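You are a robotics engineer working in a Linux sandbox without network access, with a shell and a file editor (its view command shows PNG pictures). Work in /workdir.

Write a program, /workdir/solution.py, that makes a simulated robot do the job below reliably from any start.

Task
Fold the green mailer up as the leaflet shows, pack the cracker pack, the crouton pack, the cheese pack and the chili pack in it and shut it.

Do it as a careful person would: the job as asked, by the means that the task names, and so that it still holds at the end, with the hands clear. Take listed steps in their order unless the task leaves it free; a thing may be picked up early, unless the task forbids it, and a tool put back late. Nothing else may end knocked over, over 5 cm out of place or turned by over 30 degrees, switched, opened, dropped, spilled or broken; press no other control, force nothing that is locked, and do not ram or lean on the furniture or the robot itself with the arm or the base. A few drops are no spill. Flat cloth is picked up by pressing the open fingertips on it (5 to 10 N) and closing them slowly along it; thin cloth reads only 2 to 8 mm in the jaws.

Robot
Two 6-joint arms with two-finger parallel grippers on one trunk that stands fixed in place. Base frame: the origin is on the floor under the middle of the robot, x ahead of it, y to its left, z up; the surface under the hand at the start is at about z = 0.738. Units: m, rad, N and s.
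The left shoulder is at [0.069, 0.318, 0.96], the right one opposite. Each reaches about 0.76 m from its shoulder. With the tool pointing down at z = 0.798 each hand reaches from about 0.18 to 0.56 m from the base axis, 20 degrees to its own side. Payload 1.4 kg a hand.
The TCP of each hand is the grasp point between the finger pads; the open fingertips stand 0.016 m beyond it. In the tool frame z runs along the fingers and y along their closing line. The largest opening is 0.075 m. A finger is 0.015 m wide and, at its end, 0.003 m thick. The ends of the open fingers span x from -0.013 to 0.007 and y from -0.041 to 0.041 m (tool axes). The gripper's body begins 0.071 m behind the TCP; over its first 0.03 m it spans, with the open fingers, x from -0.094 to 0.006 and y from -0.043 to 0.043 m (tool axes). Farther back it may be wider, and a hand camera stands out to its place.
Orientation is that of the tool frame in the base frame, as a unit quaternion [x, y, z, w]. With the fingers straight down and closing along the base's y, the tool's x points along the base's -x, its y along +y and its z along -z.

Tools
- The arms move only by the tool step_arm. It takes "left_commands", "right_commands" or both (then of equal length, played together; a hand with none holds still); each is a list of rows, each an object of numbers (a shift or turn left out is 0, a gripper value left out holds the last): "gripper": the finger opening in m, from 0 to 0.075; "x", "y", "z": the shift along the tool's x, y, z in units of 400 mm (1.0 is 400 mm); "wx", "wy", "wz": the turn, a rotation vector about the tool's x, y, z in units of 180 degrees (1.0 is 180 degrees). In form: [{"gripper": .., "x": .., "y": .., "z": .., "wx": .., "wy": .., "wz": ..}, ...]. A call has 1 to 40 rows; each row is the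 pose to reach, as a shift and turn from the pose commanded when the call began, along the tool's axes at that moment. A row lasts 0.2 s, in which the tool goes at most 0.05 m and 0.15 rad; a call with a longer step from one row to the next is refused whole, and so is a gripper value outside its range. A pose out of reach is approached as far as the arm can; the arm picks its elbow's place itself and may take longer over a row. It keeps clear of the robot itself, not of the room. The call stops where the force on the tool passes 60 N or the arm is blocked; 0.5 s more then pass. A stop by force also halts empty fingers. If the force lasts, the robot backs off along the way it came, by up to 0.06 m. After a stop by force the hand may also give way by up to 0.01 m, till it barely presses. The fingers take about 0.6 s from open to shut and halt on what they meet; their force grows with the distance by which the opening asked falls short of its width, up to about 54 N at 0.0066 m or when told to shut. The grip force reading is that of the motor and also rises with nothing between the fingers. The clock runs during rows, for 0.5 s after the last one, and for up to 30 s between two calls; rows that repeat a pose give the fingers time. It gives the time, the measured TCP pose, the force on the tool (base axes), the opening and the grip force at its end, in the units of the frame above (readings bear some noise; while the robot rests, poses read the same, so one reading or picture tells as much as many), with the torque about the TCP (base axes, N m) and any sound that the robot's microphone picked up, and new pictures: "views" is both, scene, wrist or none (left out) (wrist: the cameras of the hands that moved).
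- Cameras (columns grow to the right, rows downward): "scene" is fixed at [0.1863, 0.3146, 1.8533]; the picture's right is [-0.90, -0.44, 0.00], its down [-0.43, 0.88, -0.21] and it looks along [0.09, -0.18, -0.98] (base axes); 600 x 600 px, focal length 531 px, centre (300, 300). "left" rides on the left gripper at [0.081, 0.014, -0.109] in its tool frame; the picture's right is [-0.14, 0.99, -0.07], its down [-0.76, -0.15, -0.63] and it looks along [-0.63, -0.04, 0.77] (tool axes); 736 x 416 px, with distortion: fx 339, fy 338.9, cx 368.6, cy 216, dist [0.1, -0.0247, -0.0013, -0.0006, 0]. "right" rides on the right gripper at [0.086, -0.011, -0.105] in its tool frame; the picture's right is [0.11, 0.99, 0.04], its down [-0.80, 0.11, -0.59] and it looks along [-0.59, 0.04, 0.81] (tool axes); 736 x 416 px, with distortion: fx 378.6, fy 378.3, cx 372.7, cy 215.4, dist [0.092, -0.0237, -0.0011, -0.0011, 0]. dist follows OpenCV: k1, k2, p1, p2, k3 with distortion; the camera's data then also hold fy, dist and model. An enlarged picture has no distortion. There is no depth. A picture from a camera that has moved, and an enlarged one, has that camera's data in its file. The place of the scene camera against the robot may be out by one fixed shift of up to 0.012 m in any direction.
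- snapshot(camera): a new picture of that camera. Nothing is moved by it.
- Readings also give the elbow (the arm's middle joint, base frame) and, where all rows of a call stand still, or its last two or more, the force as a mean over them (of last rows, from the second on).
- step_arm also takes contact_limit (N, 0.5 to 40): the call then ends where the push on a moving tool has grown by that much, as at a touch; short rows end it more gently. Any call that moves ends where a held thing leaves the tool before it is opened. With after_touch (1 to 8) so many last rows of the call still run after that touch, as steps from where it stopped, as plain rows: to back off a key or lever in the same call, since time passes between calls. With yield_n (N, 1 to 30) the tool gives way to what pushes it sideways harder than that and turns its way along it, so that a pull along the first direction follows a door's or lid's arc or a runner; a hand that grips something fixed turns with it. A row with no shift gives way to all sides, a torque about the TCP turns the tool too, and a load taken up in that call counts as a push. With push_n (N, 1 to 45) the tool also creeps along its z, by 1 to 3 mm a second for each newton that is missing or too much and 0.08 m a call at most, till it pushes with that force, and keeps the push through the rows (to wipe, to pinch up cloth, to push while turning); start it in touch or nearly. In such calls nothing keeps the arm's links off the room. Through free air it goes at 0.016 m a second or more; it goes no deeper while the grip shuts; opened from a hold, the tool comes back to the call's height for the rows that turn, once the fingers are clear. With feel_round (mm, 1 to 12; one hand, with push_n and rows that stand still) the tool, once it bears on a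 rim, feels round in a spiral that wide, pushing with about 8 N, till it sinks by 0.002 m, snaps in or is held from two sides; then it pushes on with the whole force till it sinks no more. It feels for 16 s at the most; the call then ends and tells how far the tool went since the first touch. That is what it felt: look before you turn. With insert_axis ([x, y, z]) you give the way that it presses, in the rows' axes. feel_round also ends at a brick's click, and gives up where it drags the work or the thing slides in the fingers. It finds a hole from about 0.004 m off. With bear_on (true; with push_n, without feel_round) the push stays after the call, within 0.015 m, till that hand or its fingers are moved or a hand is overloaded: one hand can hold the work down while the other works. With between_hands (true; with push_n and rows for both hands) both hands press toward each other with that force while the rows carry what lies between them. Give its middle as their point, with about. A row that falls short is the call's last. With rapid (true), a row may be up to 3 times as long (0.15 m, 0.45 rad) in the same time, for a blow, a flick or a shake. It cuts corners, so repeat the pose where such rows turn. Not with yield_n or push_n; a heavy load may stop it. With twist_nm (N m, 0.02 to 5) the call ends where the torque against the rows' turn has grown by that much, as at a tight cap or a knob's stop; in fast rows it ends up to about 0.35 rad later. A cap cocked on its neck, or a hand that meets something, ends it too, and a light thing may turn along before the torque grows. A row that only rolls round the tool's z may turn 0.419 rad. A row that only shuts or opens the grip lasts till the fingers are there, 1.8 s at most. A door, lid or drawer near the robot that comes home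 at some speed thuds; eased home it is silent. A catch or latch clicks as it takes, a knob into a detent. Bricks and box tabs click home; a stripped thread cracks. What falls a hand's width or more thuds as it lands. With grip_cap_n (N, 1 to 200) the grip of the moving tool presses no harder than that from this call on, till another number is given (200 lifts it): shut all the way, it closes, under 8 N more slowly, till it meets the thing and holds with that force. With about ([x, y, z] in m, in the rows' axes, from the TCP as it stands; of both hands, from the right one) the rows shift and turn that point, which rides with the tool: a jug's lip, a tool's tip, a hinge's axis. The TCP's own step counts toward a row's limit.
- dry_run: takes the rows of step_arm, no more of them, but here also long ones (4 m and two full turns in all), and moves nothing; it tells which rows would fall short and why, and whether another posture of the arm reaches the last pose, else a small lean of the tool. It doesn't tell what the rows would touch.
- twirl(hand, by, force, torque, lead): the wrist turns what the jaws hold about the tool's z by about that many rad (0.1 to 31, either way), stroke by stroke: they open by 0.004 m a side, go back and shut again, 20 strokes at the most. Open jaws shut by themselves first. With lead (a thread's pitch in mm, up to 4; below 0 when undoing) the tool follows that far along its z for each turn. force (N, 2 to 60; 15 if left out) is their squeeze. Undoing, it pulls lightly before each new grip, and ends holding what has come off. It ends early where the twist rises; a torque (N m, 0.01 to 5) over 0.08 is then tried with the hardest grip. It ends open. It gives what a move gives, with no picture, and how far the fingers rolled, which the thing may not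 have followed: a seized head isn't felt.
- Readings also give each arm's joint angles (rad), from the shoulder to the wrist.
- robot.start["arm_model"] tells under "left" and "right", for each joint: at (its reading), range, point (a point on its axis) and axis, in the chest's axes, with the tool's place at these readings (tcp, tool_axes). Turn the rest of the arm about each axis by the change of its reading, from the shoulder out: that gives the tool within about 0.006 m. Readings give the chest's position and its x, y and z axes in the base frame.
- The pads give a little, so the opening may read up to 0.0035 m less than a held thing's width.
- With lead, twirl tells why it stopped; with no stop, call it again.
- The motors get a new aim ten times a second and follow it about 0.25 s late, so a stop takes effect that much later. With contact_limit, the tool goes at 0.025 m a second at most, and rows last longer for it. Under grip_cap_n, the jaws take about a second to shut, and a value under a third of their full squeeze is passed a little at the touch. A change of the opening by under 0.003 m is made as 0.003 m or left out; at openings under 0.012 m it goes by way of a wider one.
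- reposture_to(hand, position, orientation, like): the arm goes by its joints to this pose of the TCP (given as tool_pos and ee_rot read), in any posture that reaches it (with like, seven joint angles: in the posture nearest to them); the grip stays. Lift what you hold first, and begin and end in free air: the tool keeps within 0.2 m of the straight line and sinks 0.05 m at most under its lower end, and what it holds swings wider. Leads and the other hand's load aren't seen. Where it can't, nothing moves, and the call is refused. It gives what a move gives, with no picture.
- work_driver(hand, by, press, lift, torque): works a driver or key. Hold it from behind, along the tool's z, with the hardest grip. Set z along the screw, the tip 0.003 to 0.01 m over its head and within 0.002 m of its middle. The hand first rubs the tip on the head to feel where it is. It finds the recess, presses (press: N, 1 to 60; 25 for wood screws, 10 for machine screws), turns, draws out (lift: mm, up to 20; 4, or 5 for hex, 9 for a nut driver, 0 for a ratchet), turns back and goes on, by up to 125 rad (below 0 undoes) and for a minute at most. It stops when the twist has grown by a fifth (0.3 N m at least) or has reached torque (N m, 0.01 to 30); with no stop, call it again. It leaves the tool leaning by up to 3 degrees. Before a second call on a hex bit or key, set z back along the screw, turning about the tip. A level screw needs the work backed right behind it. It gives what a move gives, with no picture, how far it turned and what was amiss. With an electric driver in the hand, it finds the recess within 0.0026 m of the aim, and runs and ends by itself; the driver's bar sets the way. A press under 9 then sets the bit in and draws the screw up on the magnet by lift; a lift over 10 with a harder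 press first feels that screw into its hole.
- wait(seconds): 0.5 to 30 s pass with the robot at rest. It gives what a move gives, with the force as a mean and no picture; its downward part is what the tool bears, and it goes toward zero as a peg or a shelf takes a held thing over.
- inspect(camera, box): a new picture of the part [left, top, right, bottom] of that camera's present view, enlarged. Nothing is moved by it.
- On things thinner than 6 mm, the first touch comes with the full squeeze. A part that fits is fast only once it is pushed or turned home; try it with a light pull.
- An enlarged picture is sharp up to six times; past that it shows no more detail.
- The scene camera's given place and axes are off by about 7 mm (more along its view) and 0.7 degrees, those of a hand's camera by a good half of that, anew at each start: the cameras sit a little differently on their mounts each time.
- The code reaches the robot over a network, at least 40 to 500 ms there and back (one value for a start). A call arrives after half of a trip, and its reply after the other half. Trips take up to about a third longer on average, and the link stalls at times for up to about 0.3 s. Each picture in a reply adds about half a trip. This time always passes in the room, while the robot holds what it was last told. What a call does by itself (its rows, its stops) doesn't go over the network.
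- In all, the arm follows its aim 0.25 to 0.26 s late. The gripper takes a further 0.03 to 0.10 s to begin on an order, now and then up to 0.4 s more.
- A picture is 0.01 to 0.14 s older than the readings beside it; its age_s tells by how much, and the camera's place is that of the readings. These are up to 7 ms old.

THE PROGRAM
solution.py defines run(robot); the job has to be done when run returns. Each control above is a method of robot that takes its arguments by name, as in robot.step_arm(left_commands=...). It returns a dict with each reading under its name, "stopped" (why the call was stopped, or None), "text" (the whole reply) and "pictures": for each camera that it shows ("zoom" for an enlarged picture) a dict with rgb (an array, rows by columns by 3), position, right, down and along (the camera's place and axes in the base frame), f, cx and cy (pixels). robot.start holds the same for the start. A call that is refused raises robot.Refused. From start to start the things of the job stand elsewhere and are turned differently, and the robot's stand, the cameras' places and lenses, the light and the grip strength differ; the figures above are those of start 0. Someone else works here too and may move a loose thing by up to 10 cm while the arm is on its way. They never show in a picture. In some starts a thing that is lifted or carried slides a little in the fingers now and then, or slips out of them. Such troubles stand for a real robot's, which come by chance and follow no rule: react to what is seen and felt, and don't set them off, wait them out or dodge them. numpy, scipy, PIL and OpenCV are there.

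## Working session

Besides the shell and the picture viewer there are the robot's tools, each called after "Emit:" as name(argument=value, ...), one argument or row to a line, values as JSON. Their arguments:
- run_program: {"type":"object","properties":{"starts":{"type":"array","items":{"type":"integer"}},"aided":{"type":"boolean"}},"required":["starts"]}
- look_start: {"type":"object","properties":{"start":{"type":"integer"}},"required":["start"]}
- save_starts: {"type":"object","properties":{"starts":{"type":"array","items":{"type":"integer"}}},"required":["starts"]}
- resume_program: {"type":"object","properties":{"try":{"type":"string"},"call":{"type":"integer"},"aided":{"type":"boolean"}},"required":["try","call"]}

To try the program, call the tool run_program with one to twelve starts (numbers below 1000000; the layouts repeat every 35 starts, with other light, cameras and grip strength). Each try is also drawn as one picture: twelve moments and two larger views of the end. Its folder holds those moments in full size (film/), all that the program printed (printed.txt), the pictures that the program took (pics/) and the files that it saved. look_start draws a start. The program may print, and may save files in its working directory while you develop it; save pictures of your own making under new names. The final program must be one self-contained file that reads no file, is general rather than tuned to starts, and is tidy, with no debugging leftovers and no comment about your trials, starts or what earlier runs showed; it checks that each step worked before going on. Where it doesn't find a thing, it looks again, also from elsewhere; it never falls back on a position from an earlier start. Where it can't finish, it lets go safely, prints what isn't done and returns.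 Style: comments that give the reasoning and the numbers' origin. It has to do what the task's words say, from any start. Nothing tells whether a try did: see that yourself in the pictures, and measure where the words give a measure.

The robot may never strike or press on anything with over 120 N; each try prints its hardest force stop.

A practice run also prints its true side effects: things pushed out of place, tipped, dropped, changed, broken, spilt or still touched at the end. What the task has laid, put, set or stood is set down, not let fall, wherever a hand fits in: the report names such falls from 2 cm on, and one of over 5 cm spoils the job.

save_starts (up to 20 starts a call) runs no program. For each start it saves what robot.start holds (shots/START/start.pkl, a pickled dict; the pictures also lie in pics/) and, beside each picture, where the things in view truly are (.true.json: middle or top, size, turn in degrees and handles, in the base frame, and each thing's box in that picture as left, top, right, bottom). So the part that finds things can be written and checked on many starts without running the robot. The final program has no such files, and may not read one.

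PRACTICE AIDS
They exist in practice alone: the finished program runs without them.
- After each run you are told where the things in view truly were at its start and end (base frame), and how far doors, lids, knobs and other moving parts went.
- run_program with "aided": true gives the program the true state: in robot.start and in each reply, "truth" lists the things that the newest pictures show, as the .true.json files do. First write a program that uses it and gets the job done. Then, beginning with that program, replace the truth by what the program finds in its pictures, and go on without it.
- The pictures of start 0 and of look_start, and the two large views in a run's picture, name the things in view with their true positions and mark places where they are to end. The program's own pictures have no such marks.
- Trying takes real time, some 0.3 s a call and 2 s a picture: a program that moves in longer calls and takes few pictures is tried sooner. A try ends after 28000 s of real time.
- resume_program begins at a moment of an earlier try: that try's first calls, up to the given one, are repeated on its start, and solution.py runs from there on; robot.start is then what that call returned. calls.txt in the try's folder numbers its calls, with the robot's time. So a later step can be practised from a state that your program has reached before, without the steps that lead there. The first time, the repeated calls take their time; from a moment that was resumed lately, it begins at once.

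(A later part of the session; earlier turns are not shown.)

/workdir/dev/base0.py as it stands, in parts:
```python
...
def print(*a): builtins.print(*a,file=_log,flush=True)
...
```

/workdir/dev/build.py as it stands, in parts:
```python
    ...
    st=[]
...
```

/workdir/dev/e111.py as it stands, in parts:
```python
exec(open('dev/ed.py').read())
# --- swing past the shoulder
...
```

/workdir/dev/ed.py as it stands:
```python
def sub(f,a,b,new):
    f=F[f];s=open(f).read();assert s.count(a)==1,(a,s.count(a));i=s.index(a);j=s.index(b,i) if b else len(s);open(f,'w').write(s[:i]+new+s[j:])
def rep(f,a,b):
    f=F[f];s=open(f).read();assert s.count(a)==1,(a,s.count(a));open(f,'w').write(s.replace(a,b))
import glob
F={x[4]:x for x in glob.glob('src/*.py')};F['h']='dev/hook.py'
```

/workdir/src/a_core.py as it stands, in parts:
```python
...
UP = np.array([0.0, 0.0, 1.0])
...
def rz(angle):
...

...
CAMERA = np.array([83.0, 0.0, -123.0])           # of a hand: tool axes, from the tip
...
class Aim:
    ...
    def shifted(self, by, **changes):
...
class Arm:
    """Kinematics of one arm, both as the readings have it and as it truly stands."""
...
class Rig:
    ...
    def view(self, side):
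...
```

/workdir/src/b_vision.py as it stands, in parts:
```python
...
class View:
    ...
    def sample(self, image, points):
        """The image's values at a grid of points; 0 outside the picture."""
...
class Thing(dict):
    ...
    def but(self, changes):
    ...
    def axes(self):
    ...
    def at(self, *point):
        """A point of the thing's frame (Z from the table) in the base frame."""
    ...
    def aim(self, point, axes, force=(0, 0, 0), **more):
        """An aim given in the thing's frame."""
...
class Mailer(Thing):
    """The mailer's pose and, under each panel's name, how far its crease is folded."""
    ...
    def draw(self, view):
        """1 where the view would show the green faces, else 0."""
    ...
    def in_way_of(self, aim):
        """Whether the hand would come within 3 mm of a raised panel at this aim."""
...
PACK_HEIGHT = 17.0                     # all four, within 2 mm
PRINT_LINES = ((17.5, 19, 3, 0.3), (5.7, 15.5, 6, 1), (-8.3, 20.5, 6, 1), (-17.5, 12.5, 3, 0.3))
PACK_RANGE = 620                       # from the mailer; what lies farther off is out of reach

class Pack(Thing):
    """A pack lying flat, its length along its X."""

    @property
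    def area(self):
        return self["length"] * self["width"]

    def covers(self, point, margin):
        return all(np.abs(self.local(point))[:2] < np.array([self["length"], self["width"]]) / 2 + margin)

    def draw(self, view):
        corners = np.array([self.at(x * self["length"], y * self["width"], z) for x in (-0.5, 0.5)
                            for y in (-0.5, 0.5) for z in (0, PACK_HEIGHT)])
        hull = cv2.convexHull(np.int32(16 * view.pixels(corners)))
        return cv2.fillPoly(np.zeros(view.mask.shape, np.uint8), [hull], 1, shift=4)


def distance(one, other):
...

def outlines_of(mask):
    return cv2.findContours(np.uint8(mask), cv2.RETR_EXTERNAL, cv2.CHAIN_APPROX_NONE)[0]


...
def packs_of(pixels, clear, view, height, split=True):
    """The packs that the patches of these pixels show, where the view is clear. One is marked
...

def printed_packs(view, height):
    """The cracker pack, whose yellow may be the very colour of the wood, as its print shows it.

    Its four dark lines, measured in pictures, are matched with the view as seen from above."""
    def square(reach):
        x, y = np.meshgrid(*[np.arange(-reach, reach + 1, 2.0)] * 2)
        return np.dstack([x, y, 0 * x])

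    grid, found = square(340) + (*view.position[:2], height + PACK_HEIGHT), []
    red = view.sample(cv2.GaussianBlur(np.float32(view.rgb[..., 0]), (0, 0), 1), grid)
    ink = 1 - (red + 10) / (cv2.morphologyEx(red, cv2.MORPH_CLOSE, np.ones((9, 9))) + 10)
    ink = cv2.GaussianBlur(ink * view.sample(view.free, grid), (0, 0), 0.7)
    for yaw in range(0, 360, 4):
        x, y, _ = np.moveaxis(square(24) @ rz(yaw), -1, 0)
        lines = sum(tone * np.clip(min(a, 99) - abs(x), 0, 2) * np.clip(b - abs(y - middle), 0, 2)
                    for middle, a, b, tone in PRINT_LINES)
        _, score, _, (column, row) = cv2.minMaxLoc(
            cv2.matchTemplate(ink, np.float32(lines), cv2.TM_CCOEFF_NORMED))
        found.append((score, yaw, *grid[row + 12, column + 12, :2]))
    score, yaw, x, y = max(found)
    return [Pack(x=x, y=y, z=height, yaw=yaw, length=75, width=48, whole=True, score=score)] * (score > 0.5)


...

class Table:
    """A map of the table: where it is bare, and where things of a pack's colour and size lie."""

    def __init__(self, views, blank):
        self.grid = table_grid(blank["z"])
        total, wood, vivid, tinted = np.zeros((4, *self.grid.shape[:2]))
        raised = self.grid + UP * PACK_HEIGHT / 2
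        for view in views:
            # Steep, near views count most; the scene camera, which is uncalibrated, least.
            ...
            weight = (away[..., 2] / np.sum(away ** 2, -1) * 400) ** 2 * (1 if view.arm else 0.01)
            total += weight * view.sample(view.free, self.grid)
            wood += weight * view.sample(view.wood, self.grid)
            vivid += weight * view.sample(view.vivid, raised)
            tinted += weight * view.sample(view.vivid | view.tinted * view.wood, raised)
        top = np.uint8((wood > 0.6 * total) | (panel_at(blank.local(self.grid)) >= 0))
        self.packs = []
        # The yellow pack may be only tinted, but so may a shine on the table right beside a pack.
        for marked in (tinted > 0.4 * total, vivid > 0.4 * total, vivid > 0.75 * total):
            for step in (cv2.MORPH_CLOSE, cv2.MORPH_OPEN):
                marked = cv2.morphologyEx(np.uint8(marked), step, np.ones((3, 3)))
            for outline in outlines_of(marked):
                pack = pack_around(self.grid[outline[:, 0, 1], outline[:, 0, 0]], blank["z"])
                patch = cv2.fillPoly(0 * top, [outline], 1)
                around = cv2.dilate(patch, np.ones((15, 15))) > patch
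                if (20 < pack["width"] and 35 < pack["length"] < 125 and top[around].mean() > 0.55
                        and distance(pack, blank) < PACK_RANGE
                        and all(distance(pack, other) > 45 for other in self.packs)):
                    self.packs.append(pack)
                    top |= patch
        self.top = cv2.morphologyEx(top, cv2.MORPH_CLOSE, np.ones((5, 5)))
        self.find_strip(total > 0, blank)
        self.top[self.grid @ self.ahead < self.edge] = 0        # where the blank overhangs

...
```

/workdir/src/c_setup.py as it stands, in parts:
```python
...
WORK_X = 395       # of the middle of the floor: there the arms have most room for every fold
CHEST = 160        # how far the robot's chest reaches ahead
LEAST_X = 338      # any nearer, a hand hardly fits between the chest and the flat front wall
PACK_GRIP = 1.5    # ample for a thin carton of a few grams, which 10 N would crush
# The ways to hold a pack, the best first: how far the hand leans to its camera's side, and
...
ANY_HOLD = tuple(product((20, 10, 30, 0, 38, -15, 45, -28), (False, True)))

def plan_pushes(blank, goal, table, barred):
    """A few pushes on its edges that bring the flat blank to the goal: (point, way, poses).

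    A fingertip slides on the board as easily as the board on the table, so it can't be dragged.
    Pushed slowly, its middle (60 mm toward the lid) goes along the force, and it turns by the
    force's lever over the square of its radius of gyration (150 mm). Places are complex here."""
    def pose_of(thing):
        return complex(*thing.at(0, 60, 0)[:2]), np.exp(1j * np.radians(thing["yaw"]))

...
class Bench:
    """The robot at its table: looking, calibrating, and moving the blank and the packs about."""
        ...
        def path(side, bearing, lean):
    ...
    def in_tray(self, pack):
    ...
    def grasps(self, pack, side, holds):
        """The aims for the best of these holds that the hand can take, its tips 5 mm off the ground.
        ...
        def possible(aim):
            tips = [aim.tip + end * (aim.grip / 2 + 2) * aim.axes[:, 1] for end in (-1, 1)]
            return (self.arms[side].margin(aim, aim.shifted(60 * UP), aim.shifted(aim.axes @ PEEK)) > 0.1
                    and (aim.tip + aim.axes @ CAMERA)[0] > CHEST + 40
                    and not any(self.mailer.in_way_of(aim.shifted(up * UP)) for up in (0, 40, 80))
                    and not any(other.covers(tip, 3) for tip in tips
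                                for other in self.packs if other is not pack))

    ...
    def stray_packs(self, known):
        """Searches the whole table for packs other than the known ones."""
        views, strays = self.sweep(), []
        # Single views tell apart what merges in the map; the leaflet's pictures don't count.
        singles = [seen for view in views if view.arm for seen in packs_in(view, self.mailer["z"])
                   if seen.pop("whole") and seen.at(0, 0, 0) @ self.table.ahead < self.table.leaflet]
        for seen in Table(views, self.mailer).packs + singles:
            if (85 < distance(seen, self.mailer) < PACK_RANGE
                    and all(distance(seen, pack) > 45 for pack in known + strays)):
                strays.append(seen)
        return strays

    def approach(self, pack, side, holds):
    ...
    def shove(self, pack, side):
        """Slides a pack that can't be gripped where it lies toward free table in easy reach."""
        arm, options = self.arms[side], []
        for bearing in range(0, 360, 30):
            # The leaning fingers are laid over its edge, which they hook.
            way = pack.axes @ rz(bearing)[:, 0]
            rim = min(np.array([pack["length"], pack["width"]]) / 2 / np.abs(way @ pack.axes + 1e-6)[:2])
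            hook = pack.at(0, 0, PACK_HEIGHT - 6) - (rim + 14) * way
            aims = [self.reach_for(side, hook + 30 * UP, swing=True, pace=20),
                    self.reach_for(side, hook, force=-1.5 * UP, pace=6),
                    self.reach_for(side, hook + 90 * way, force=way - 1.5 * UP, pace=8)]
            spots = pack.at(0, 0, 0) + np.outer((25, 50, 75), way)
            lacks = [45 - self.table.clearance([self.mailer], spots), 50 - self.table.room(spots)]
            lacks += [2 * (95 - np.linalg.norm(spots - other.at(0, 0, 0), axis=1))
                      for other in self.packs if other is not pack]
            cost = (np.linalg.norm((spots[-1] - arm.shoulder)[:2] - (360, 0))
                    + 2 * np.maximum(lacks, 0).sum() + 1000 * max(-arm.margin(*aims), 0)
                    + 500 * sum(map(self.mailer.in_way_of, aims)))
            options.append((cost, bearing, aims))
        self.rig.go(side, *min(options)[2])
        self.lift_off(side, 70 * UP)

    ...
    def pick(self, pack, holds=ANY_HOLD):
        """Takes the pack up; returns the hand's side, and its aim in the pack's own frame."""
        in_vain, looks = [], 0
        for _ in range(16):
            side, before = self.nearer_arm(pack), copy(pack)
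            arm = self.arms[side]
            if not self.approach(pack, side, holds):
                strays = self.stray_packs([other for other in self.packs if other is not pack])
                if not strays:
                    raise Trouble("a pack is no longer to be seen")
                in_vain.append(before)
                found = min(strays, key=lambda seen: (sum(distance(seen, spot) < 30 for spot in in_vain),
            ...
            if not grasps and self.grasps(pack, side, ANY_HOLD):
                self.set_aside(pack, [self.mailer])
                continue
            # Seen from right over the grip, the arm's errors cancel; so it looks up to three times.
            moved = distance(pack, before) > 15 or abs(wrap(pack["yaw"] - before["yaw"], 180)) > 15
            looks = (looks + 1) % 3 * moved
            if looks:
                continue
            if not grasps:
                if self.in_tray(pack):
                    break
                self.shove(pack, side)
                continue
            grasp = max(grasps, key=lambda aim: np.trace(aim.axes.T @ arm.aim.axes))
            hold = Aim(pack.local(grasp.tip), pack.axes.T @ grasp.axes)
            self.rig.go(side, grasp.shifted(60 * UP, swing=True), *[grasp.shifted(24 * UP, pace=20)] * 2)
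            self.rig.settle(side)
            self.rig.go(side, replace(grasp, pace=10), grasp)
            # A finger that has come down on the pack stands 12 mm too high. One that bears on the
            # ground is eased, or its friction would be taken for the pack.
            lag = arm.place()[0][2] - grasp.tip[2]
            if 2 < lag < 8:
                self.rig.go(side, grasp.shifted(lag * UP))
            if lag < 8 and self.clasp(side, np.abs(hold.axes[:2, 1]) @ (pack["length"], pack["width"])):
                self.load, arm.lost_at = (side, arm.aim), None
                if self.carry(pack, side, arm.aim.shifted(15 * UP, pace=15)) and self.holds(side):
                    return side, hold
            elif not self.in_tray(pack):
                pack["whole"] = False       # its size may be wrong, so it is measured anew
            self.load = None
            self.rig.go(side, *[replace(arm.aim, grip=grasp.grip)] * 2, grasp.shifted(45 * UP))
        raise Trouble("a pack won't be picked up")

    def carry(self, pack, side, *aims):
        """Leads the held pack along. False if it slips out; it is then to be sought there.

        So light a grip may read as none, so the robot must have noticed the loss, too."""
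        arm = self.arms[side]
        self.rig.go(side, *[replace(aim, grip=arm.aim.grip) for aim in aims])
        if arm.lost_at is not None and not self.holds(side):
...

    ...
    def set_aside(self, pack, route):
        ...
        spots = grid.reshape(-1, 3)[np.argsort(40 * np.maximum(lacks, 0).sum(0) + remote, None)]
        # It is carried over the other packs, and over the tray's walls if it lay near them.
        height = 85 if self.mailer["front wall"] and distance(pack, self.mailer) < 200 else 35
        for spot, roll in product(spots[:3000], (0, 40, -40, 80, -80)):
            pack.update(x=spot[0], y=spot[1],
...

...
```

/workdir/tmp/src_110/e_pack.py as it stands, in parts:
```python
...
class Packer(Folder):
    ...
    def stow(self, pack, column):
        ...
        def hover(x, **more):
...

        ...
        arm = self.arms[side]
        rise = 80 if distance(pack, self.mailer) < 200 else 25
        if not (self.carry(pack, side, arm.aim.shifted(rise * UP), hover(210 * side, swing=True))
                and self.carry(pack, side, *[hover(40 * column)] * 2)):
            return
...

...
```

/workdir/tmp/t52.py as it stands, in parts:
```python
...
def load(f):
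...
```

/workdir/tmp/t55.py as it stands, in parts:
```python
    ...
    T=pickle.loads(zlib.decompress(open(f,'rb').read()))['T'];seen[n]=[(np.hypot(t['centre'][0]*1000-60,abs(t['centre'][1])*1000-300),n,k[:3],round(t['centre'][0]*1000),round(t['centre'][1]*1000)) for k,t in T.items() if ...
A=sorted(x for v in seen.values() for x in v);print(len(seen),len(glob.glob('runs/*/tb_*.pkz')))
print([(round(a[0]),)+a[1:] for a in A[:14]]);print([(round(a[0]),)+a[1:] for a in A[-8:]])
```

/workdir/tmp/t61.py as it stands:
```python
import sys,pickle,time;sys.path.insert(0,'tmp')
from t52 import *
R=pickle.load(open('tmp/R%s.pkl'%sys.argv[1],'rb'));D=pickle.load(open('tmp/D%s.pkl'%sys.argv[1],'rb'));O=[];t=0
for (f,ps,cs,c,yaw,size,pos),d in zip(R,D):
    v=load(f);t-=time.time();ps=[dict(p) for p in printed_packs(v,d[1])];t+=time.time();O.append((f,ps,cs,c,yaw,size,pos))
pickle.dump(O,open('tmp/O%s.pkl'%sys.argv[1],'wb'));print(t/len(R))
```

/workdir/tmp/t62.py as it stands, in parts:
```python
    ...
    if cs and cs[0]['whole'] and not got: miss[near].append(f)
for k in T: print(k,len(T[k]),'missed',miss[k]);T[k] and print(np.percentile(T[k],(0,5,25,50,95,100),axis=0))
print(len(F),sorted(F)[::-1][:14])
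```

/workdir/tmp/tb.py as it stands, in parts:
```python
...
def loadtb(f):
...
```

```bash
cd /workdir && cat > dev/e112.py <<'E'
exec(open('dev/ed.py').read())
sub('b','''    for yaw in range(0, 360, 4):
        x, y, _ = np.moveaxis(square(24)''','''    return [Pack(x=x''','''    # The least spread that counts is 0.04, which keeps the wood's grain from matching.
    spread = np.sqrt(cv2.blur(ink ** 2, (25, 25)) - cv2.blur(ink, (25, 25)) ** 2 + 0.04 ** 2)
    for yaw in range(0, 360, 4):
        x, y, _ = np.moveaxis(square(24) @ rz(yaw), -1, 0)
        lines = sum(tone * np.clip(a - abs(x), 0, 2) * np.clip(b - abs(y - middle), 0, 2)
                    for middle, a, b, tone in PRINT_LINES)
        match = cv2.filter2D(ink, -1, (lines - lines.mean()) / lines.std() / lines.size) / spread
        found.append((match.max(), yaw, *grid.reshape(-1, 3)[match.argmax(), :2]))
    score, yaw, x, y = max(found)
''')
E
python3 dev/e112.py; sed -i "s/'missed',miss\[k\])/'missed',len(miss[k]),miss[k][:4])/" tmp/t62.py; export OMP_NUM_THREADS=1; (python3 tmp/t61.py 0 & python3 tmp/t61.py 1; wait); python3 tmp/t62.py
```

```text
059_left.png 1.0;0 0 missed 27 ['runs/105_start124/pics/054_left.png', 'runs/105_start142/pics/052_left.png', 'runs/105_start142/pics/055_left.png', 'runs/108_start140/pics/052_left.png']
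1 0 missed 42 ['runs/105_start110/pics/065_left.png', 'runs/105_start114/pics/065_left.png', 'runs/105_start114/pics/082_left.png', 'runs/105_start118/pics/068_left.png']
492 [(1.0, '110_start64/098_left.png', 269, 268), (1.0, '110_start64/096_left.png', 353, 197), (1.0, '110_start64/093_left.png', 361, 555), (1.0, '110_start64/090_right.png', 239, -302), (1.0, '110_start64/087_right.png', 405, -236), (1.0, '110_start64/085_right.png', 478, -603), (1.0, '110_start64/081_right.png', 542, -409), (1.0, '110_start64/077_left.png', 391, -24), (1.0, '110_start64/074_left.png', 493, 112), (1.0, '110_start64/072_left.png', 573, 144), (1.0, '110_start64/067_right.png', 761, -209), (1.0, '110_start64/063_right.png', 450, -366), (1.0, '110_start64/062_left.png', 293, 106), (1.0, '110_start64/060_right.png', 482, -674)]Traceback (most recent call last):
  File "/workdir/tmp/t61.py", line 5, in <module>
    v=load(f);t-=time.time();ps=[dict(p) for p in printed_packs(v,d[1])];t+=time.time();O.append((f,ps,cs,c,yaw,size,pos))
                                                  ~~~~~~~~~~~~~^^^^^^^^
  File "<string>", line 811, in printed_packs
TypeError: can't multiply sequence by non-int of type 'numpy.bool'
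Traceback (most recent call last):
  File "/workdir/tmp/t61.py", line 5, in <module>
    v=load(f);t-=time.time();ps=[dict(p) for p in printed_packs(v,d[1])];t+=time.time();O.append((f,ps,cs,c,yaw,size,pos))
                                                  ~~~~~~~~~~~~~^^^^^^^^
  File "<string>", line 811, in printed_packs
TypeError: can't multiply sequence by non-int of type 'numpy.bool'
```

```bash
cd /workdir && sed -i 's/score=score)\] \* (score > 0.5)/score=score)] if score > 0.4 else []/' src/b_vision.py; export OMP_NUM_THREADS=1; (python3 tmp/t61.py 0 & python3 tmp/t61.py 1; wait); python3 tmp/t62.py
```

```text
0.3750175831249221
0.378946413713343
052_left.png 0.83;055_left.png 0.83;059_left.png 0.52;093_left.png 0.88;096_left.png 0.84;098_left.png 0.83;0 27 missed 0 []
[[   0.65   -1.2    -1.8    -2.98 3097.01]
 [   0.75   -1.05   -1.43   -2.21 3391.3 ]
 [   0.83   -0.3    -0.64   -0.64 3616.35]
 [   0.87    0.19    0.39    0.2  3777.08]
 [   0.9     1.82    1.34    3.02 4317.12]
 [   0.9     2.16    1.74    4.23 4513.57]]
1 42 missed 0 []
[[   0.64   -2.81   -1.44   -2.17 3144.56]
 [   0.73   -2.43   -1.09   -1.78 3217.55]
 [   0.83   -1.14   -0.48   -1.1  3438.56]
 [   0.85   -0.41   -0.08    0.27 3869.71]
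 [   0.88    1.44    1.59    1.68 4383.46]
 [   0.89    1.68    3.44    2.99 4688.51]]
340 [(np.float32(0.71), '108_start144/059_right.png', 344, -155), (np.float32(0.68), '105_start124/052_right.png', 507, -271), (np.float32(0.68), '105_start118/080_right.png', 468, -103), (np.float32(0.67), '110_start188/061_left.png', 534, 20), (np.float32(0.67), '108_start152/063_right.png', 409, -221), (np.float32(0.65), '108_start147/055_left.png', 432, 562), (np.float32(0.65), '105_start146/076_right.png', 345, -50), (np.float32(0.64), '110_start58/093_right.png', 294, -260), (np.float32(0.64), '110_start58/074_right.png', 295, -261), (np.float32(0.64), '108_start157/061_right.png', 470, -226), (np.float32(0.64), '108_start153/058_left.png', 438, -30), (np.float32(0.64), '108_start140/070_right.png', 384, -108), (np.float32(0.64), '105_start142/060_right.png', 354, -522), (np.float32(0.63), '110_start58/052_right.png', 296, -261)]
```

```bash
cd /workdir && cat > dev/e113.py <<'E'
exec(open('dev/ed.py').read())
sub('b','def printed_packs(view','class Table:','''def printed_packs(clear, view, height):
    """The cracker pack as its print shows it, since its yellow may be the very colour of the wood.

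    Seen from above in cells of 2 mm, the print matches by about 0.85, and other things by 0.7."""
    def square(reach):
        x, y = np.meshgrid(*[np.arange(-reach, reach + 1, 2.0)] * 2)
        return np.dstack([x, y, 0 * x])

    grid, found = square(340) + (*view.position[:2], height + PACK_HEIGHT), []
    red = view.sample(cv2.GaussianBlur(np.float32(view.rgb[..., 0]), (0, 0), 1), grid)
    ink = 1 - (red + 10) / (cv2.morphologyEx(red, cv2.MORPH_CLOSE, np.ones((9, 9))) + 10)
    ink = cv2.GaussianBlur(ink * view.sample(clear, grid), (0, 0), 0.7)
    # A least contrast of 0.04 keeps the wood's grain from matching.
    contrast = np.sqrt(cv2.blur(ink ** 2, (25, 25)) - cv2.blur(ink, (25, 25)) ** 2 + 0.04 ** 2)
    weight = (cv2.blur(np.float32(view.sample(view.wood, grid)), (21, 21)) > 0.85) / contrast
    for yaw in range(0, 360, 4):
        x, y, _ = np.moveaxis(square(24) @ rz(yaw), -1, 0)
        lines = sum(tone * np.clip(a - abs(x), 0, 2) * np.clip(b - abs(y - middle), 0, 2)
                    for middle, a, b, tone in PRINT_LINES)
        match = weight * cv2.filter2D(ink, -1, (lines - lines.mean()) / lines.std() / lines.size)
        found.append((match.max(), yaw, *grid.reshape(-1, 3)[match.argmax(), :2]))
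    score, yaw, x, y = max(found)
    return [Pack(x=x, y=y, z=height, yaw=yaw, length=75, width=48, whole=True)] if score > 0.72 else []


def packs_in(view, height, without=()):
    """The packs that a near view shows on ground of this height, less the given ones."""
    clear = view.free
    for pack in without:
        clear = clear * (1 - cv2.dilate(pack.draw(view), np.ones((11, 11))))
    packs, pale = (packs_of(pixels * clear, clear, view, height) for pixels in (view.vivid, view.tinted))
    # The vivid pixels give the truest outline, unless they are only a part of the pack.
    for more, gain in ((pale, 1.13), (printed_packs(clear, view, height), 1.2)):
        more = [seen for seen in more
                if all(distance(seen, pack) > 35 or seen.area > gain * pack.area for pack in packs)]
        packs = more + [pack for pack in packs if all(distance(seen, pack) > 35 for seen in more)]
    return packs


''')
sub('b','PRINT_LINES = ','\n\nclass Pack','''# The lines of the cracker pack's print, as measured in pictures: each one's place across the pack,
# half its length and its height, and how dark it is.
PRINT_LINES = ((17.5, 19, 3, 0.3), (5.7, 15.5, 6, 1), (-8.3, 20.5, 6, 1), (-17.5, 12.5, 3, 0.3))
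''')
rep('b','''def outlines_of(mask):''','''def within_reach(pack, mailer):
    """Whether it lies by the mailer, and near enough to a shoulder for that hand to get there."""
    return distance(pack, mailer) < 620 and np.hypot(pack["x"] - 60, abs(pack["y"]) - 300) < 790


def outlines_of(mask):''')
rep('b','''                if (20 < pack["width"] and 35 < pack["length"] < 125 and top[around].mean() > 0.55
                        and distance(pack, blank) < PACK_RANGE
''','''                # Two packs that touch make one patch, up to 170 mm long.
                if (20 < pack["width"] and 35 < pack["length"] < longest and top[around].mean() > 0.55
                        and within_reach(pack, blank)
''')
rep('b','''        for marked in (tinted > 0.4 * total, vivid > 0.4 * total, vivid > 0.75 * total):
''','''        for votes, share, longest in ((tinted, 0.4, 125), (vivid, 0.4, 125), (vivid, 0.75, 170)):
            marked = votes > share * total
''')
sub('c','''        singles = [seen for view in views if view.arm''','''        return strays''','''        singles = [seen for view in views if view.arm for seen in packs_in(view, self.mailer["z"])
                   if seen.at(0, 0, 0) @ self.table.ahead < self.table.leaflet]
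        singles.sort(key=lambda seen: not seen["whole"])
        for seen in Table(views, self.mailer).packs + singles:
            if (distance(seen, self.mailer) > 85 and within_reach(seen, self.mailer)
                    and all(distance(seen, pack) > 45 for pack in known + strays)):
                strays.append(seen.but(dict(whole=False)))
''')
E
python3 dev/e113.py; export OMP_NUM_THREADS=1; (python3 tmp/t61.py 0 & python3 tmp/t61.py 1; wait); python3 tmp/t62.py
cat > tmp/t63.py <<'E'
import sys;sys.path.insert(0,'tmp')
from tb import *
for f in sorted(glob.glob('runs/*/tb_*.pkz'))[int(sys.argv[1])::2]:
    V,b,T=loadtb(f);t=Table(V,b);P={k[:3]:np.array(x['centre'][:2])*1000 for k,x in T.items() if k.endswith('pack') and 'centre' in x}
    singles=[s for v in V[-9:] if v.arm for s in packs_in(v,b['z']) if s.at(0,0,0)@t.ahead<t.leaflet];singles.sort(key=lambda s:not s['whole']);S=list(t.packs)
    for s in singles:
        if distance(s,b)>85 and within_reach(s,b) and all(distance(s,p)>45 for p in S): S.append(s)
    def nm(p):
        k=min(P,key=lambda k:np.hypot(*(P[k]-(p['x'],p['y']))));return k if np.hypot(*(P[k]-(p['x'],p['y'])))<45 else '(%d,%d %dx%d)'%(p['x'],p['y'],p['length'],p['width'])
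    a=sorted(map(nm,t.packs));c=[nm(p)+'w'*int(p['whole']) for p in S[len(t.packs):]]
    if a!=sorted(P) or c: print(f[5:].replace('start','').replace('.pkz',''),'miss',set(P)-set(a) or '','false',[x for x in a if x[0]=='('],'dup'*(len(set(a))<len(a)),'| singles',c)
E
(python3 tmp/t63.py 0 > tmp/o0 & python3 tmp/t63.py 1 > tmp/o1; wait); sort tmp/o0 tmp/o1 | tr -d "'"
```

```text
052_left.png 0.83;055_left.png 0.83;059_left.png 0.52;093_left.png 0.88;096_left.png 0.84;098_left.png 0.83;0 27 missed 0 []
[[   0.65   -1.2    -1.8    -2.98 3097.01]
 [   0.75   -1.05   -1.43   -2.21 3391.3 ]
 [   0.83   -0.3    -0.64   -0.64 3616.35]
 [   0.87    0.19    0.39    0.2  3777.08]
 [   0.9     1.82    1.34    3.02 4317.12]
 [   0.9     2.16    1.74    4.23 4513.57]]
1 42 missed 0 []
[[   0.64   -2.81   -1.44   -2.17 3144.56]
 [   0.73   -2.43   -1.09   -1.78 3217.55]
 [   0.83   -1.14   -0.48   -1.1  3438.56]
 [   0.85   -0.41   -0.08    0.27 3869.71]
 [   0.88    1.44    1.59    1.68 4383.46]
 [   0.89    1.68    3.44    2.99 4688.51]]
340 [(np.float32(0.71), '108_start144/059_right.png', 344, -155), (np.float32(0.68), '105_start124/052_right.png', 507, -271), (np.float32(0.68), '105_start118/080_right.png', 468, -103), (np.float32(0.67), '110_start188/061_left.png', 534, 20), (np.float32(0.67), '108_start152/063_right.png', 409, -221), (np.float32(0.65), '108_start147/055_left.png', 432, 562), (np.float32(0.65), '105_start146/076_right.png', 345, -50), (np.float32(0.64), '110_start58/093_right.png', 294, -260), (np.float32(0.64), '110_start58/074_right.png', 295, -261), (np.float32(0.64), '108_start157/061_right.png', 470, -226), (np.float32(0.64), '108_start153/058_left.png', 438, -30), (np.float32(0.64), '108_start140/070_right.png', 384, -108), (np.float32(0.64), '105_start142/060_right.png',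 354, -522), (np.float32(0.63), '110_start58/052_right.png', 296, -261)]
100_109/tb_1 miss  false [(445,575 60x50), (519,622 107x71)]  | singles [(109,545 79x34)]
100_117/tb_1 miss  false []  | singles [(206,-317 80x35)w]
100_122/tb_1 miss  false [(475,605 115x41)]  | singles []
100_123/tb_1 miss  false [(160,717 45x30), (175,660 50x30)]  | singles []
105_113/tb_1 miss  false [(272,762 85x35)]  | singles []
105_118/tb_1 miss  false []  | singles [(115,537 73x34)w, (177,128 81x32)]
105_121/tb_1 miss  false []  | singles [(502,277 58x30)w]
105_141/tb_1 miss  false []  | singles [(569,325 68x54)w]
105_142/tb_1 miss  false [(795,-405 80x60)]  | singles []
105_146/tb_1 miss  false [(495,570 50x30)]  | singles []
108_140/tb_1 miss  false []  | singles [(551,277 72x34)w]
108_157/tb_1 miss  false []  | singles [(125,536 75x35)]
110_22/tb_1 miss  false [(192,700 110x55)]  | singles []
110_56/tb_1 miss  false [(400,537 95x40)]  | singles []
110_57/tb_1 miss {cra} false [(167,650 50x25)]  | singles [cra]
110_58/tb_1 miss {chi} false []  | singles [chiw]
110_58/tb_2 miss {chi} false []  | singles [chiw]
110_58/tb_3 miss {chi} false []  | singles [chiw]
110_58/tb_4 miss {chi} false []  | singles [chiw]
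110_62/tb_1 miss  false []  | singles [(187,-97 58x31)w]
110_63/tb_1 miss  false []  | singles [(490,313 67x36)]
110_64/tb_1 miss  false [(470,-365 70x40), (611,300 67x34)]  | singles []
110_64/tb_2 miss  false [(462,-360 55x40), (672,-395 55x40)]  | singles []
110_64/tb_3 miss  false [(462,-360 55x40), (675,-397 50x35)]  | singles []
110_64/tb_4 miss  false [(465,-362 50x35), (672,-395 55x40)]  | singles []Traceback (most recent call last):
  File "/workdir/tmp/t61.py", line 5, in <module>
    v=load(f);t-=time.time();ps=[dict(p) for p in printed_packs(v,d[1])];t+=time.time();O.append((f,ps,cs,c,yaw,size,pos))
                                                  ~~~~~~~~~~~~~^^^^^^^^
TypeError: printed_packs() missing 1 required positional argument: 'height'
Traceback (most recent call last):
  File "/workdir/tmp/t61.py", line 5, in <module>
    v=load(f);t-=time.time();ps=[dict(p) for p in printed_packs(v,d[1])];t+=time.time();O.append((f,ps,cs,c,yaw,size,pos))
                                                  ~~~~~~~~~~~~~^^^^^^^^
TypeError: printed_packs() missing 1 required positional argument: 'height'
```

```bash
cd /workdir && cat > dev/e114.py <<'E'
exec(open('dev/ed.py').read())
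rep('c','''if seen.at(0, 0, 0) @ self.table.ahead < self.table.leaflet]''','''if self.table.edge < seen.at(0, 0, 0) @ self.table.ahead < self.table.leaflet]''')
rep('c','''CHEST = 160        # how far the robot's chest reaches ahead
''','''CHEST = 160        # how far the robot's chest reaches ahead
CHEST_SIDE = 420   # and to either side; its top is some 90 mm above the table
''')
rep('c','''def plan_pushes(''','''def meets_chest(aim):
    """Whether the robot would stop a low hand short of this aim, for its camera, the camera's
    bracket or its body coming too near the chest."""
    x, y, _ = (aim.tip + np.array([CAMERA, (0, 0, -110), (-60, 0, -95)]) @ aim.axes.T).T
    return any(np.hypot(np.maximum(x - CHEST, 0), np.maximum(abs(y) - CHEST_SIDE, 0)) < (40, 75, 75))


def plan_pushes(''')
rep('c','''                    and (aim.tip + aim.axes @ CAMERA)[0] > CHEST + 40
''','''                    and not meets_chest(aim)
''')
rep('c','''                    + 500 * sum(map(self.mailer.in_way_of, aims)))''','''                    + 500 * sum(self.mailer.in_way_of(aim) or meets_chest(aim) for aim in aims))''')
rep('c','''        in_vain, looks = [], 0
''','''        in_vain, looks, misses = [], 0, 0
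''')
rep('c','''            if not grasps:
                if self.in_tray(pack):
                    break
                self.shove(pack, side)
                continue
''','''            if not grasps or misses == 3:
                if self.in_tray(pack):
                    break
                self.shove(pack, side)
                misses = 0
                continue
''')
rep('c','''                pack["whole"] = False       # its size may be wrong, so it is measured anew
''','''                pack["whole"] = False       # its size may be wrong, so it is measured anew
                misses += 1
''')
rep('c','''        # It is carried over the other packs, and over the tray's walls if it lay near them.
        height = 85 if self.mailer["front wall"] and distance(pack, self.mailer) < 200 else 35
''','''        height = self.first_rise(pack)
''')
rep('c','''    def carry(self, pack, side, *aims):''','''    def first_rise(self, pack):
        """A pack is lifted just over the others, unless the tray or the robot's chest is near."""
        return 85 if pack["x"] < 280 or self.mailer["front wall"] and distance(pack, self.mailer) < 200 else 35

    def carry(self, pack, side, *aims):''')
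rep('e','''        rise = 80 if distance(pack, self.mailer) < 200 else 25
        if not (self.carry(pack, side, arm.aim.shifted(rise * UP), hover(210 * side, swing=True))
''','''        raised = self.load[1].shifted(self.first_rise(pack) * UP + 7 * UP)
        if not (self.carry(pack, side, raised, hover(210 * side, swing=True))
''')
rep('e','''        raised = self.load[1].shifted(self.first_rise(pack) * UP + 7 * UP)
        if not (self.carry(pack, side, raised, hover(210 * side, swing=True))
''','''        raised = self.load[1].shifted(self.first_rise(pack) * UP)
        if not (self.carry(pack, side, raised, hover(210 * side, swing=True))
''')
rep('c','''        return 85 if pack["x"] < 280 or self.mailer["front wall"] and distance(pack, self.mailer) < 200 else 35
''','''        by_tray = self.mailer["front wall"] and distance(pack, self.mailer) < 200
        return 90 if by_tray or pack["x"] < CHEST + 120 else 38
''')
E
python3 dev/e114.py; sed -i 's/printed_packs(v,d\[1\])/printed_packs(v.free,v,d[1])/' tmp/t61.py; export OMP_NUM_THREADS=1; (python3 tmp/t61.py 0 & python3 tmp/t61.py 1; wait); python3 tmp/t62.py
cat > tmp/t64.py <<'E'
import sys;sys.path.insert(0,'tmp')
from tb import *
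# which near places have a grasp, with the old and the new chest rule
B=Bench.__new__(Bench);B.arms={s:Arm(s) for s in(-1,1)};B.mailer=Mailer(x=900,y=0,z=738,yaw=-90);B.packs=[]
new=meets_chest
for rule in (lambda aim:(aim.tip+aim.axes@CAMERA)[0]<200,new):
    import tb;tb.meets_chest=rule
    for y in (200,300,400,450,500,550):
        print(y,' '.join('%2d/%2d'%tuple(sum(bool(B.grasps(Pack(x=x,y=y,z=738,yaw=a,length=75,width=48),-1,h)) for a in range(0,180,15)) for h in([(20,False)],ANY_HOLD)) for x in (60,100,150,200,230,260,290,320,350)))
E
python3 tmp/t64.py
```

```text
0.407657180793982
0.4047681537328982
052_left.png 0;055_left.png 0;093_left.png 0;096_left.png 0;098_left.png 0;0 26 missed 1 ['runs/108_start148/pics/053_right.png']
[[   0.     -1.12   -1.8    -2.98 3097.01]
 [   0.     -0.87   -1.45   -2.23 3390.39]
 [   0.     -0.27   -0.67   -0.66 3607.08]
 [   0.      0.21    0.43    0.16 3779.65]
 [   0.      1.84    1.35    1.65 4323.57]
 [   0.      2.16    1.74    4.23 4513.57]]
1 39 missed 3 ['runs/105_start141/pics/076_right.png', 'runs/105_start146/pics/080_left.png', 'runs/108_start145/pics/064_left.png']
[[   0.     -2.81   -1.44   -2.17 3144.56]
 [   0.     -2.09   -0.85   -1.8  3214.1 ]
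 [   0.     -0.89   -0.45   -1.04 3468.65]
 [   0.     -0.39   -0.08    0.23 3931.47]
 [   0.      1.45    1.68    1.6  4404.18]
 [   0.      1.68    3.44    2.81 4688.51]]
0 []
200  0/ 0  0/ 0  1/ 4  3/ 6  3/12  4/12  7/12 11/12 12/12
300  0/ 0  0/ 0  0/ 0  0/ 5  0/12  3/12  7/12 11/12 12/12
400  0/ 0  0/ 0  1/ 4  2/ 6  3/12  4/12  7/12 11/12 12/12
450  0/ 0  1/ 1  2/ 4  3/ 7  4/12  4/12  7/12 11/12 12/12
500  0/ 0  2/ 3  3/ 5  4/ 7  4/12  5/12  7/12 11/12 12/12
550  0/ 0  2/ 4  4/ 5  4/ 7  5/10  6/12  7/12 11/12 12/12
200  0/ 0  0/ 0  0/ 0  0/ 0  0/11  4/12  7/12 11/12 12/12
300  0/ 0  0/ 0  0/ 0  0/ 0  0/11  3/12  7/12 11/12 12/12
400  0/ 0  0/ 0  0/ 0  0/ 0  0/12  4/12  8/12 11/12 12/12
450  0/ 0  0/ 0  0/ 0  0/ 6  2/12  7/12  9/12 12/12 12/12
500  1/12  1/12  1/12  5/12  8/12  9/12 11/12 12/12 12/12
550  7/12  7/12  8/12 10/12 11/12 12/12 12/12 12/12 12/12
```

```bash
cd /workdir && cat > tmp/t65.py <<'E'
import pickle,re,sys
exec(open('src/a_core.py').read())
from scipy.optimize import differential_evolution
np.set_printoptions(precision=0,suppress=True,linewidth=200)
S=pickle.load(open('tmp/S.pkl','rb'))
T=np.array([s[1] for s in S]);X=np.array([s[2] for s in S]);H=np.array([s[3] for s in S]);B=np.array([s[4] for s in S])
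keep=H|B|(np.arange(len(H))%6==0);T,X,H,B=T[keep],X[keep],H[keep],B[keep]
def model(v):
    W,Z=v[:2];g=[]
    for x,z,r in v[2:].reshape(-1,3):
        w=T+X@np.array([x,0,z]);w[:,1]=abs(w[:,1]);g.append(np.linalg.norm(np.maximum(w-(160,W,Z),0),axis=1)-r)
    return np.min(g,0)
def cost(v):
    m=model(v);return (np.maximum(m[H],0)**2).sum()+(np.minimum(m[~H],0)**2).sum()
r=differential_evolution(cost,[(400,450),(780,900),(60,100),(-140,-90),(20,70),(-30,40),(-120,-50),(20,90),(-90,-20),(-120,-50),(20,90)],seed=0,maxiter=250,tol=1e-3)
print(r.x,r.fun);m=model(r.x);print(np.percentile(m[H],(10,50,90,100)),np.percentile(m[B],(0,10,50,90)))
E
OMP_NUM_THREADS=1 python3 tmp/t65.py
```

```text
[ 429.  819.   94.  -90.   24.   -7. -112.   25.  -45. -120.   90.] 4071.293270848231
[-15.   0.   6.   8.] [-13.  -5.   2.   9.]
```

```bash
cd /workdir && cat > dev/e115.py <<'E'
exec(open('dev/ed.py').read())
rep('c','''CHEST_SIDE = 420   # and to either side; its top is some 90 mm above the table
''','''CHEST_CORNER = (CHEST, 429, 819)                 # its top one on the left, as dry runs tell
''')
sub('c','def meets_chest(','def plan_pushes(','''def meets_chest(aim):
    """Whether the robot would stop the hand short of this aim, its camera or body at the chest."""
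    places = aim.tip + np.array([CAMERA, (-45, 0, -120)]) @ aim.axes.T
    places[:, 1] = np.abs(places[:, 1])
    camera, body = np.maximum(places - CHEST_CORNER, 0)
    return np.linalg.norm(camera[:2]) < 40 or np.linalg.norm(body) < 100


''')
E
python3 dev/e115.py; python3 tmp/t64.py | tail -6; python3 dev/build.py full
```

```text
200  0/ 0  0/ 0  0/ 0  0/ 0  0/ 9  4/12  7/12 11/12 12/12
300  0/ 0  0/ 0  0/ 0  0/ 0  0/ 9  3/12  7/12 11/12 12/12
400  0/ 0  0/ 0  0/ 0  0/ 0  0/10  5/12  8/12 11/12 12/12
450  0/ 0  0/ 0  0/ 0  0/ 5  0/12  7/12  9/12 12/12 12/12
500  0/ 9  0/10  0/11  0/12  7/12  8/12 11/12 12/12 12/12
550  5/12  6/12  7/12  9/12  9/12 11/12 12/12 12/12 12/12
```

Emit:
run_program(
  starts=[57,58,64,90,91,92,93,94,95,96,97,99],
  aided=true,
)

```text
start 57: the program ran to its end; ended at 1539 s after 844 calls; force stops 0; side effects: none; picture: runs/112_start57/film.png
truly, at the start (base frame, m): green mailer middle [0.293, 0.141, 0.751], turned -107.0 degrees; cracker pack middle [0.099, 0.518, 0.758], turned -30.0 degrees; green mailer inside top [0.297, 0.14, 0.753], turned -107.0 degrees; crouton pack middle [0.443, 0.408, 0.758], turned 74.0 degrees; cheese pack middle [0.509, -0.196, 0.758], turned 80.0 degrees; chili pack middle [0.34, -0.155, 0.758], turned 165.0 degrees; green mailer right outer wall middle [0.254, 0.012, 0.751], turned to 0.0 degrees (shut 90.0, open 0.0); green mailer right wall top middle [0.243, -0.021, 0.751], turned to 0.0 degrees (shut 90.0, open 0.0); green mailer right inner wall middle [0.234, -0.054, 0.751], turned to 0.0 degrees (shut 90.0, open 0.0); green mailer right back ear middle [0.346, -0.009, 0.751], turned to 0.0 degrees (shut 90.0, open 0.0); green mailer right front ear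 middle [0.165, 0.046, 0.751], turned to -0.0 degrees (shut 90.0, open 0.0); green mailer back wall middle [0.385, 0.114, 0.751], turned to -0.0 degrees (shut 90.0, open 0.0); green mailer right lid wing middle [0.442, -0.025, 0.751], turned to 0.0 degrees (shut 90.0, open 0.0); green mailer front wall middle [0.202, 0.169, 0.751], turned to 0.0 degrees (shut 90.0, open 0.0); green mailer lid middle [0.474, 0.086, 0.751], turned to -0.0 degrees (shut 90.0, open 0.0); green mailer left front ear middle [0.24, 0.292, 0.751], turned to -0.0 degrees (shut 90.0, open 0.0)
truly, at the end (base frame, m): green mailer middle [0.458, -0.001, 0.751], turned -92.0 degrees; green mailer right wall top middle [0.454, -0.101, 0.814], turned to 91.9 degrees (shut 90.0, open 0.0); green mailer left wall top middle [0.462, 0.099, 0.814], turned to 90.5 degrees (shut 90.0, open 0.0); green mailer right lid wing middle [0.454, -0.093, 0.789], turned to 89.0 degrees (shut 90.0, open 0.0); green mailer right outer wall middle [0.454, -0.105, 0.783], turned to 89.6 degrees (shut 90.0, open 0.0); green mailer right inner wall middle [0.454, -0.097, 0.783], turned to 87.4 degrees (shut 90.0, open 0.0); green mailer left lid wing middle [0.462, 0.091, 0.789], turned to 89.0 degrees (shut 90.0, open 0.0); green mailer left outer wall middle [0.462, 0.102, 0.783], turned to 89.6 degrees (shut 90.0, open 0.0); green mailer left inner wall middle [0.462, 0.095, 0.783], turned to 88.9 degrees (shut 90.0, open 0.0); green mailer front wall middle [0.393, 0.001, 0.783], turned to 89.4 degrees (shut 90.0, open 0.0); green mailer tuck flap middle [0.397, 0.001, 0.782], turned to 88.3 degrees (shut 90.0, open 0.0); green mailer lid middle [0.458, -0.001, 0.812], turned to 91.2 degrees (shut 90.0, open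 0.0); green mailer back wall middle [0.521, -0.004, 0.783], turned to 90.9 degrees (shut 90.0, open 0.0)
truly, parts that move: green mailer right outer wall turns from 90 (shut) to 0 (open) degrees: 0 at the start, 0 to 90.4 on the way, 89.6 at the end; green mailer right wall top turns from 90 (shut) to 0 (open) degrees: 0 at the start, 0 to 98.9 on the way, 91.9 at the end; green mailer right inner wall turns from 90 (shut) to 0 (open) degrees: 0 at the start, 0 to 108.9 on the way, 87.4 at the end; green mailer right back ear turns from 90 (shut) to 0 (open) degrees: 0 at the start, 0 to 153.2 on the way, 89.6 at the end; green mailer right front ear turns from 90 (shut) to 0 (open) degrees: -0 at the start, -0.1 to 155.4 on the way, 89.6 at the end; green mailer back wall turns from 90 (shut) to 0 (open) degrees: -0 at the start, -0.2 to 91.3 on the way, 90.9 at the end; green mailer right lid wing turns from 90 (shut) to 0 (open) degrees: 0 at the start, 0 to 93.4 on the way, 89 at the end; green mailer front wall turns from 90 (shut) to 0 (open) degrees: 0 at the start, 0 to 133.8 on the way, 89.4 at the end

start 58: the program ran to its end; ended at 1569 s after 889 calls; force stops 0; side effects: none; picture: runs/112_start58/film.png
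truly, at the start (base frame, m): green mailer middle [0.395, 0.09, 0.735], turned -101.0 degrees; cracker pack middle [0.314, 0.357, 0.743], turned -119.0 degrees; green mailer inside top [0.399, 0.089, 0.736], turned -101.0 degrees; crouton pack middle [0.647, -0.245, 0.743], turned -145.0 degrees; cheese pack middle [0.293, -0.243, 0.742], turned -49.0 degrees; chili pack middle [0.377, 0.408, 0.741], turned -57.0 degrees; green mailer right inner wall middle [0.356, -0.111, 0.735], turned to 0.0 degrees (shut 90.0, open 0.0); green mailer right wall top middle [0.362, -0.077, 0.735], turned to 0.0 degrees (shut 90.0, open 0.0); green mailer right outer wall middle [0.369, -0.043, 0.735], turned to 0.0 degrees (shut 90.0, open 0.0); green mailer right front ear middle [0.278, -0.018, 0.735], turned to -0.0 degrees (shut 90.0, open 0.0); green mailer left front ear middle [0.327, 0.234, 0.735], turned to -0.0 degrees (shut 90.0, open 0.0); green mailer right back ear middle [0.463, -0.054, 0.735], turned to 0.0 degrees (shut 90.0, open 0.0); green mailer left outer wall middle [0.42, 0.222, 0.735], turned to 0.0 degrees (shut 90.0, open 0.0); green mailer left wall top middle [0.427, 0.257, 0.735], turned to 0.0 degrees (shut 90.0, open 0.0); green mailer left inner wall middle [0.433, 0.29, 0.735], turned to 0.0 degrees (shut 90.0, open 0.0); green mailer front wall middle [0.301, 0.108, 0.735], turned to 0.0 degrees (shut 90.0, open 0.0)
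truly, at the end (base frame, m): green mailer middle [0.44, 0.003, 0.735], turned -91.0 degrees; green mailer right wall top middle [0.438, -0.097, 0.798], turned to 91.3 degrees (shut 90.0, open 0.0); green mailer left wall top middle [0.443, 0.104, 0.798], turned to 91.1 degrees (shut 90.0, open 0.0); green mailer right lid wing middle [0.438, -0.089, 0.772], turned to 88.6 degrees (shut 90.0, open 0.0); green mailer right outer wall middle [0.438, -0.1, 0.767], turned to 89.6 degrees (shut 90.0, open 0.0); green mailer right inner wall middle [0.438, -0.093, 0.767], turned to 88.5 degrees (shut 90.0, open 0.0); green mailer left lid wing middle [0.443, 0.096, 0.772], turned to 89.0 degrees (shut 90.0, open 0.0); green mailer left outer wall middle [0.443, 0.107, 0.767], turned to 89.6 degrees (shut 90.0, open 0.0); green mailer left inner wall middle [0.442, 0.1, 0.767], turned to 88.2 degrees (shut 90.0, open 0.0); green mailer front wall middle [0.376, 0.005, 0.766], turned to 89.4 degrees (shut 90.0, open 0.0); green mailer tuck flap middle [0.379, 0.005, 0.765], turned to 88.2 degrees (shut 90.0, open 0.0); green mailer lid middle [0.441, 0.003, 0.795], turned to 91.3 degrees (shut 90.0, open 0.0); green mailer back wall middle [0.504, 0.002, 0.766], turned to 90.8 degrees (shut 90.0, open 0.0)
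truly, parts that move: green mailer right inner wall turns from 90 (shut) to 0 (open) degrees: 0 at the start, 0 to 111.5 on the way, 88.5 at the end; green mailer right wall top turns from 90 (shut) to 0 (open) degrees: 0 at the start, 0 to 98.6 on the way, 91.3 at the end; green mailer right outer wall turns from 90 (shut) to 0 (open) degrees: 0 at the start, 0 to 90.4 on the way, 89.6 at the end; green mailer right front ear turns from 90 (shut) to 0 (open) degrees: -0 at the start, -3.3 to 162.7 on the way, 89.6 at the end; green mailer left front ear turns from 90 (shut) to 0 (open) degrees: -0 at the start, -3.3 to 162.7 on the way, 89.6 at the end; green mailer right back ear turns from 90 (shut) to 0 (open) degrees: 0 at the start, 0 to 156.5 on the way, 89.6 at the end; green mailer left outer wall turns from 90 (shut) to 0 (open) degrees: 0 at the start, 0 to 90.4 on the way, 89.6 at the end; green mailer left wall top turns from 90 (shut) to 0 (open) degrees: 0 at the start, 0 to 98.9 on the way, 91.1 at the end

start 64: the program ran to its end; ended at 961 s after 428 calls; force stops 0; side effects: none; picture: runs/112_start64/film.png
truly, at the start (base frame, m): green mailer middle [0.533, 0.031, 0.742], turned 56.0 degrees; cracker pack middle [0.389, 0.439, 0.749], turned 42.0 degrees; green mailer inside top [0.53, 0.034, 0.743], turned 56.0 degrees; crouton pack middle [0.521, 0.481, 0.749], turned -28.0 degrees; cheese pack middle [0.684, -0.099, 0.748], turned -176.0 degrees; chili pack middle [0.641, -0.298, 0.748], turned -63.0 degrees; green mailer tuck flap middle [0.302, 0.19, 0.742], turned to -0.0 degrees (shut 90.0, open 0.0); green mailer lid middle [0.377, 0.139, 0.742], turned to -0.0 degrees (shut 90.0, open 0.0); green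 mailer left lid wing middle [0.311, 0.044, 0.742], turned to 0.0 degrees (shut 90.0, open 0.0); green mailer right lid wing middle [0.441, 0.235, 0.742], turned to 0.0 degrees (shut 90.0, open 0.0); green mailer back wall middle [0.454, 0.085, 0.742], turned to -0.0 degrees (shut 90.0, open 0.0); green mailer left back ear middle [0.383, -0.021, 0.742], turned to 0.0 degrees (shut 90.0, open 0.0); green mailer right back ear middle [0.528, 0.191, 0.742], turned to 0.0 degrees (shut 90.0, open 0.0); green mailer left outer wall middle [0.457, -0.08, 0.742], turned to 0.0 degrees (shut 90.0, open 0.0); green mailer left inner wall middle [0.418, -0.137, 0.742], turned to 0.0 degrees (shut 90.0, open 0.0); green mailer left wall top middle [0.437, -0.109, 0.742], turned to 0.0 degrees (shut 90.0, open 0.0)
truly, at the end (base frame, m): green mailer middle [0.455, 0.003, 0.742], turned -92.0 degrees; cracker pack middle [0.413, 0.475, 0.749], turned 27.0 degrees; green mailer inside top [0.459, 0.003, 0.743], turned -92.0 degrees; crouton pack middle [0.521, 0.481, 0.749], turned -28.0 degrees; cheese pack middle [0.437, -0.352, 0.748], turned 172.0 degrees; chili pack middle [0.455, -0.463, 0.748], turned -112.0 degrees; green mailer left front ear middle [0.369, 0.135, 0.754], turned to -0.0 degrees (shut 90.0, open 0.0); green mailer right front ear middle [0.358, -0.122, 0.754], turned to 0.2 degrees (shut 90.0, open 0.0); green mailer front wall middle [0.363, 0.007, 0.754], turned to 23.6 degrees (shut 90.0, open 0.0); green mailer left wall top middle [0.462, 0.173, 0.742], turned to -0.0 degrees (shut 90.0, open 0.0); green mailer left inner wall middle [0.464, 0.207, 0.743], turned to 0.0 degrees (shut 90.0, open 0.0); green mailer left outer wall middle [0.461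, 0.138, 0.742], turned to 0.6 degrees (shut 90.0, open 0.0); green mailer right wall top middle [0.448, -0.167, 0.742], turned to -0.0 degrees (shut 90.0, open 0.0); green mailer right inner wall middle [0.447, -0.201, 0.743], turned to 0.0 degrees (shut 90.0, open 0.0); green mailer right outer wall middle [0.45, -0.132, 0.742], turned to 0.5 degrees (shut 90.0, open 0.0); green mailer left back ear middle [0.554, 0.099, 0.77], turned to 90.2 degrees (shut 90.0, open 0.0)
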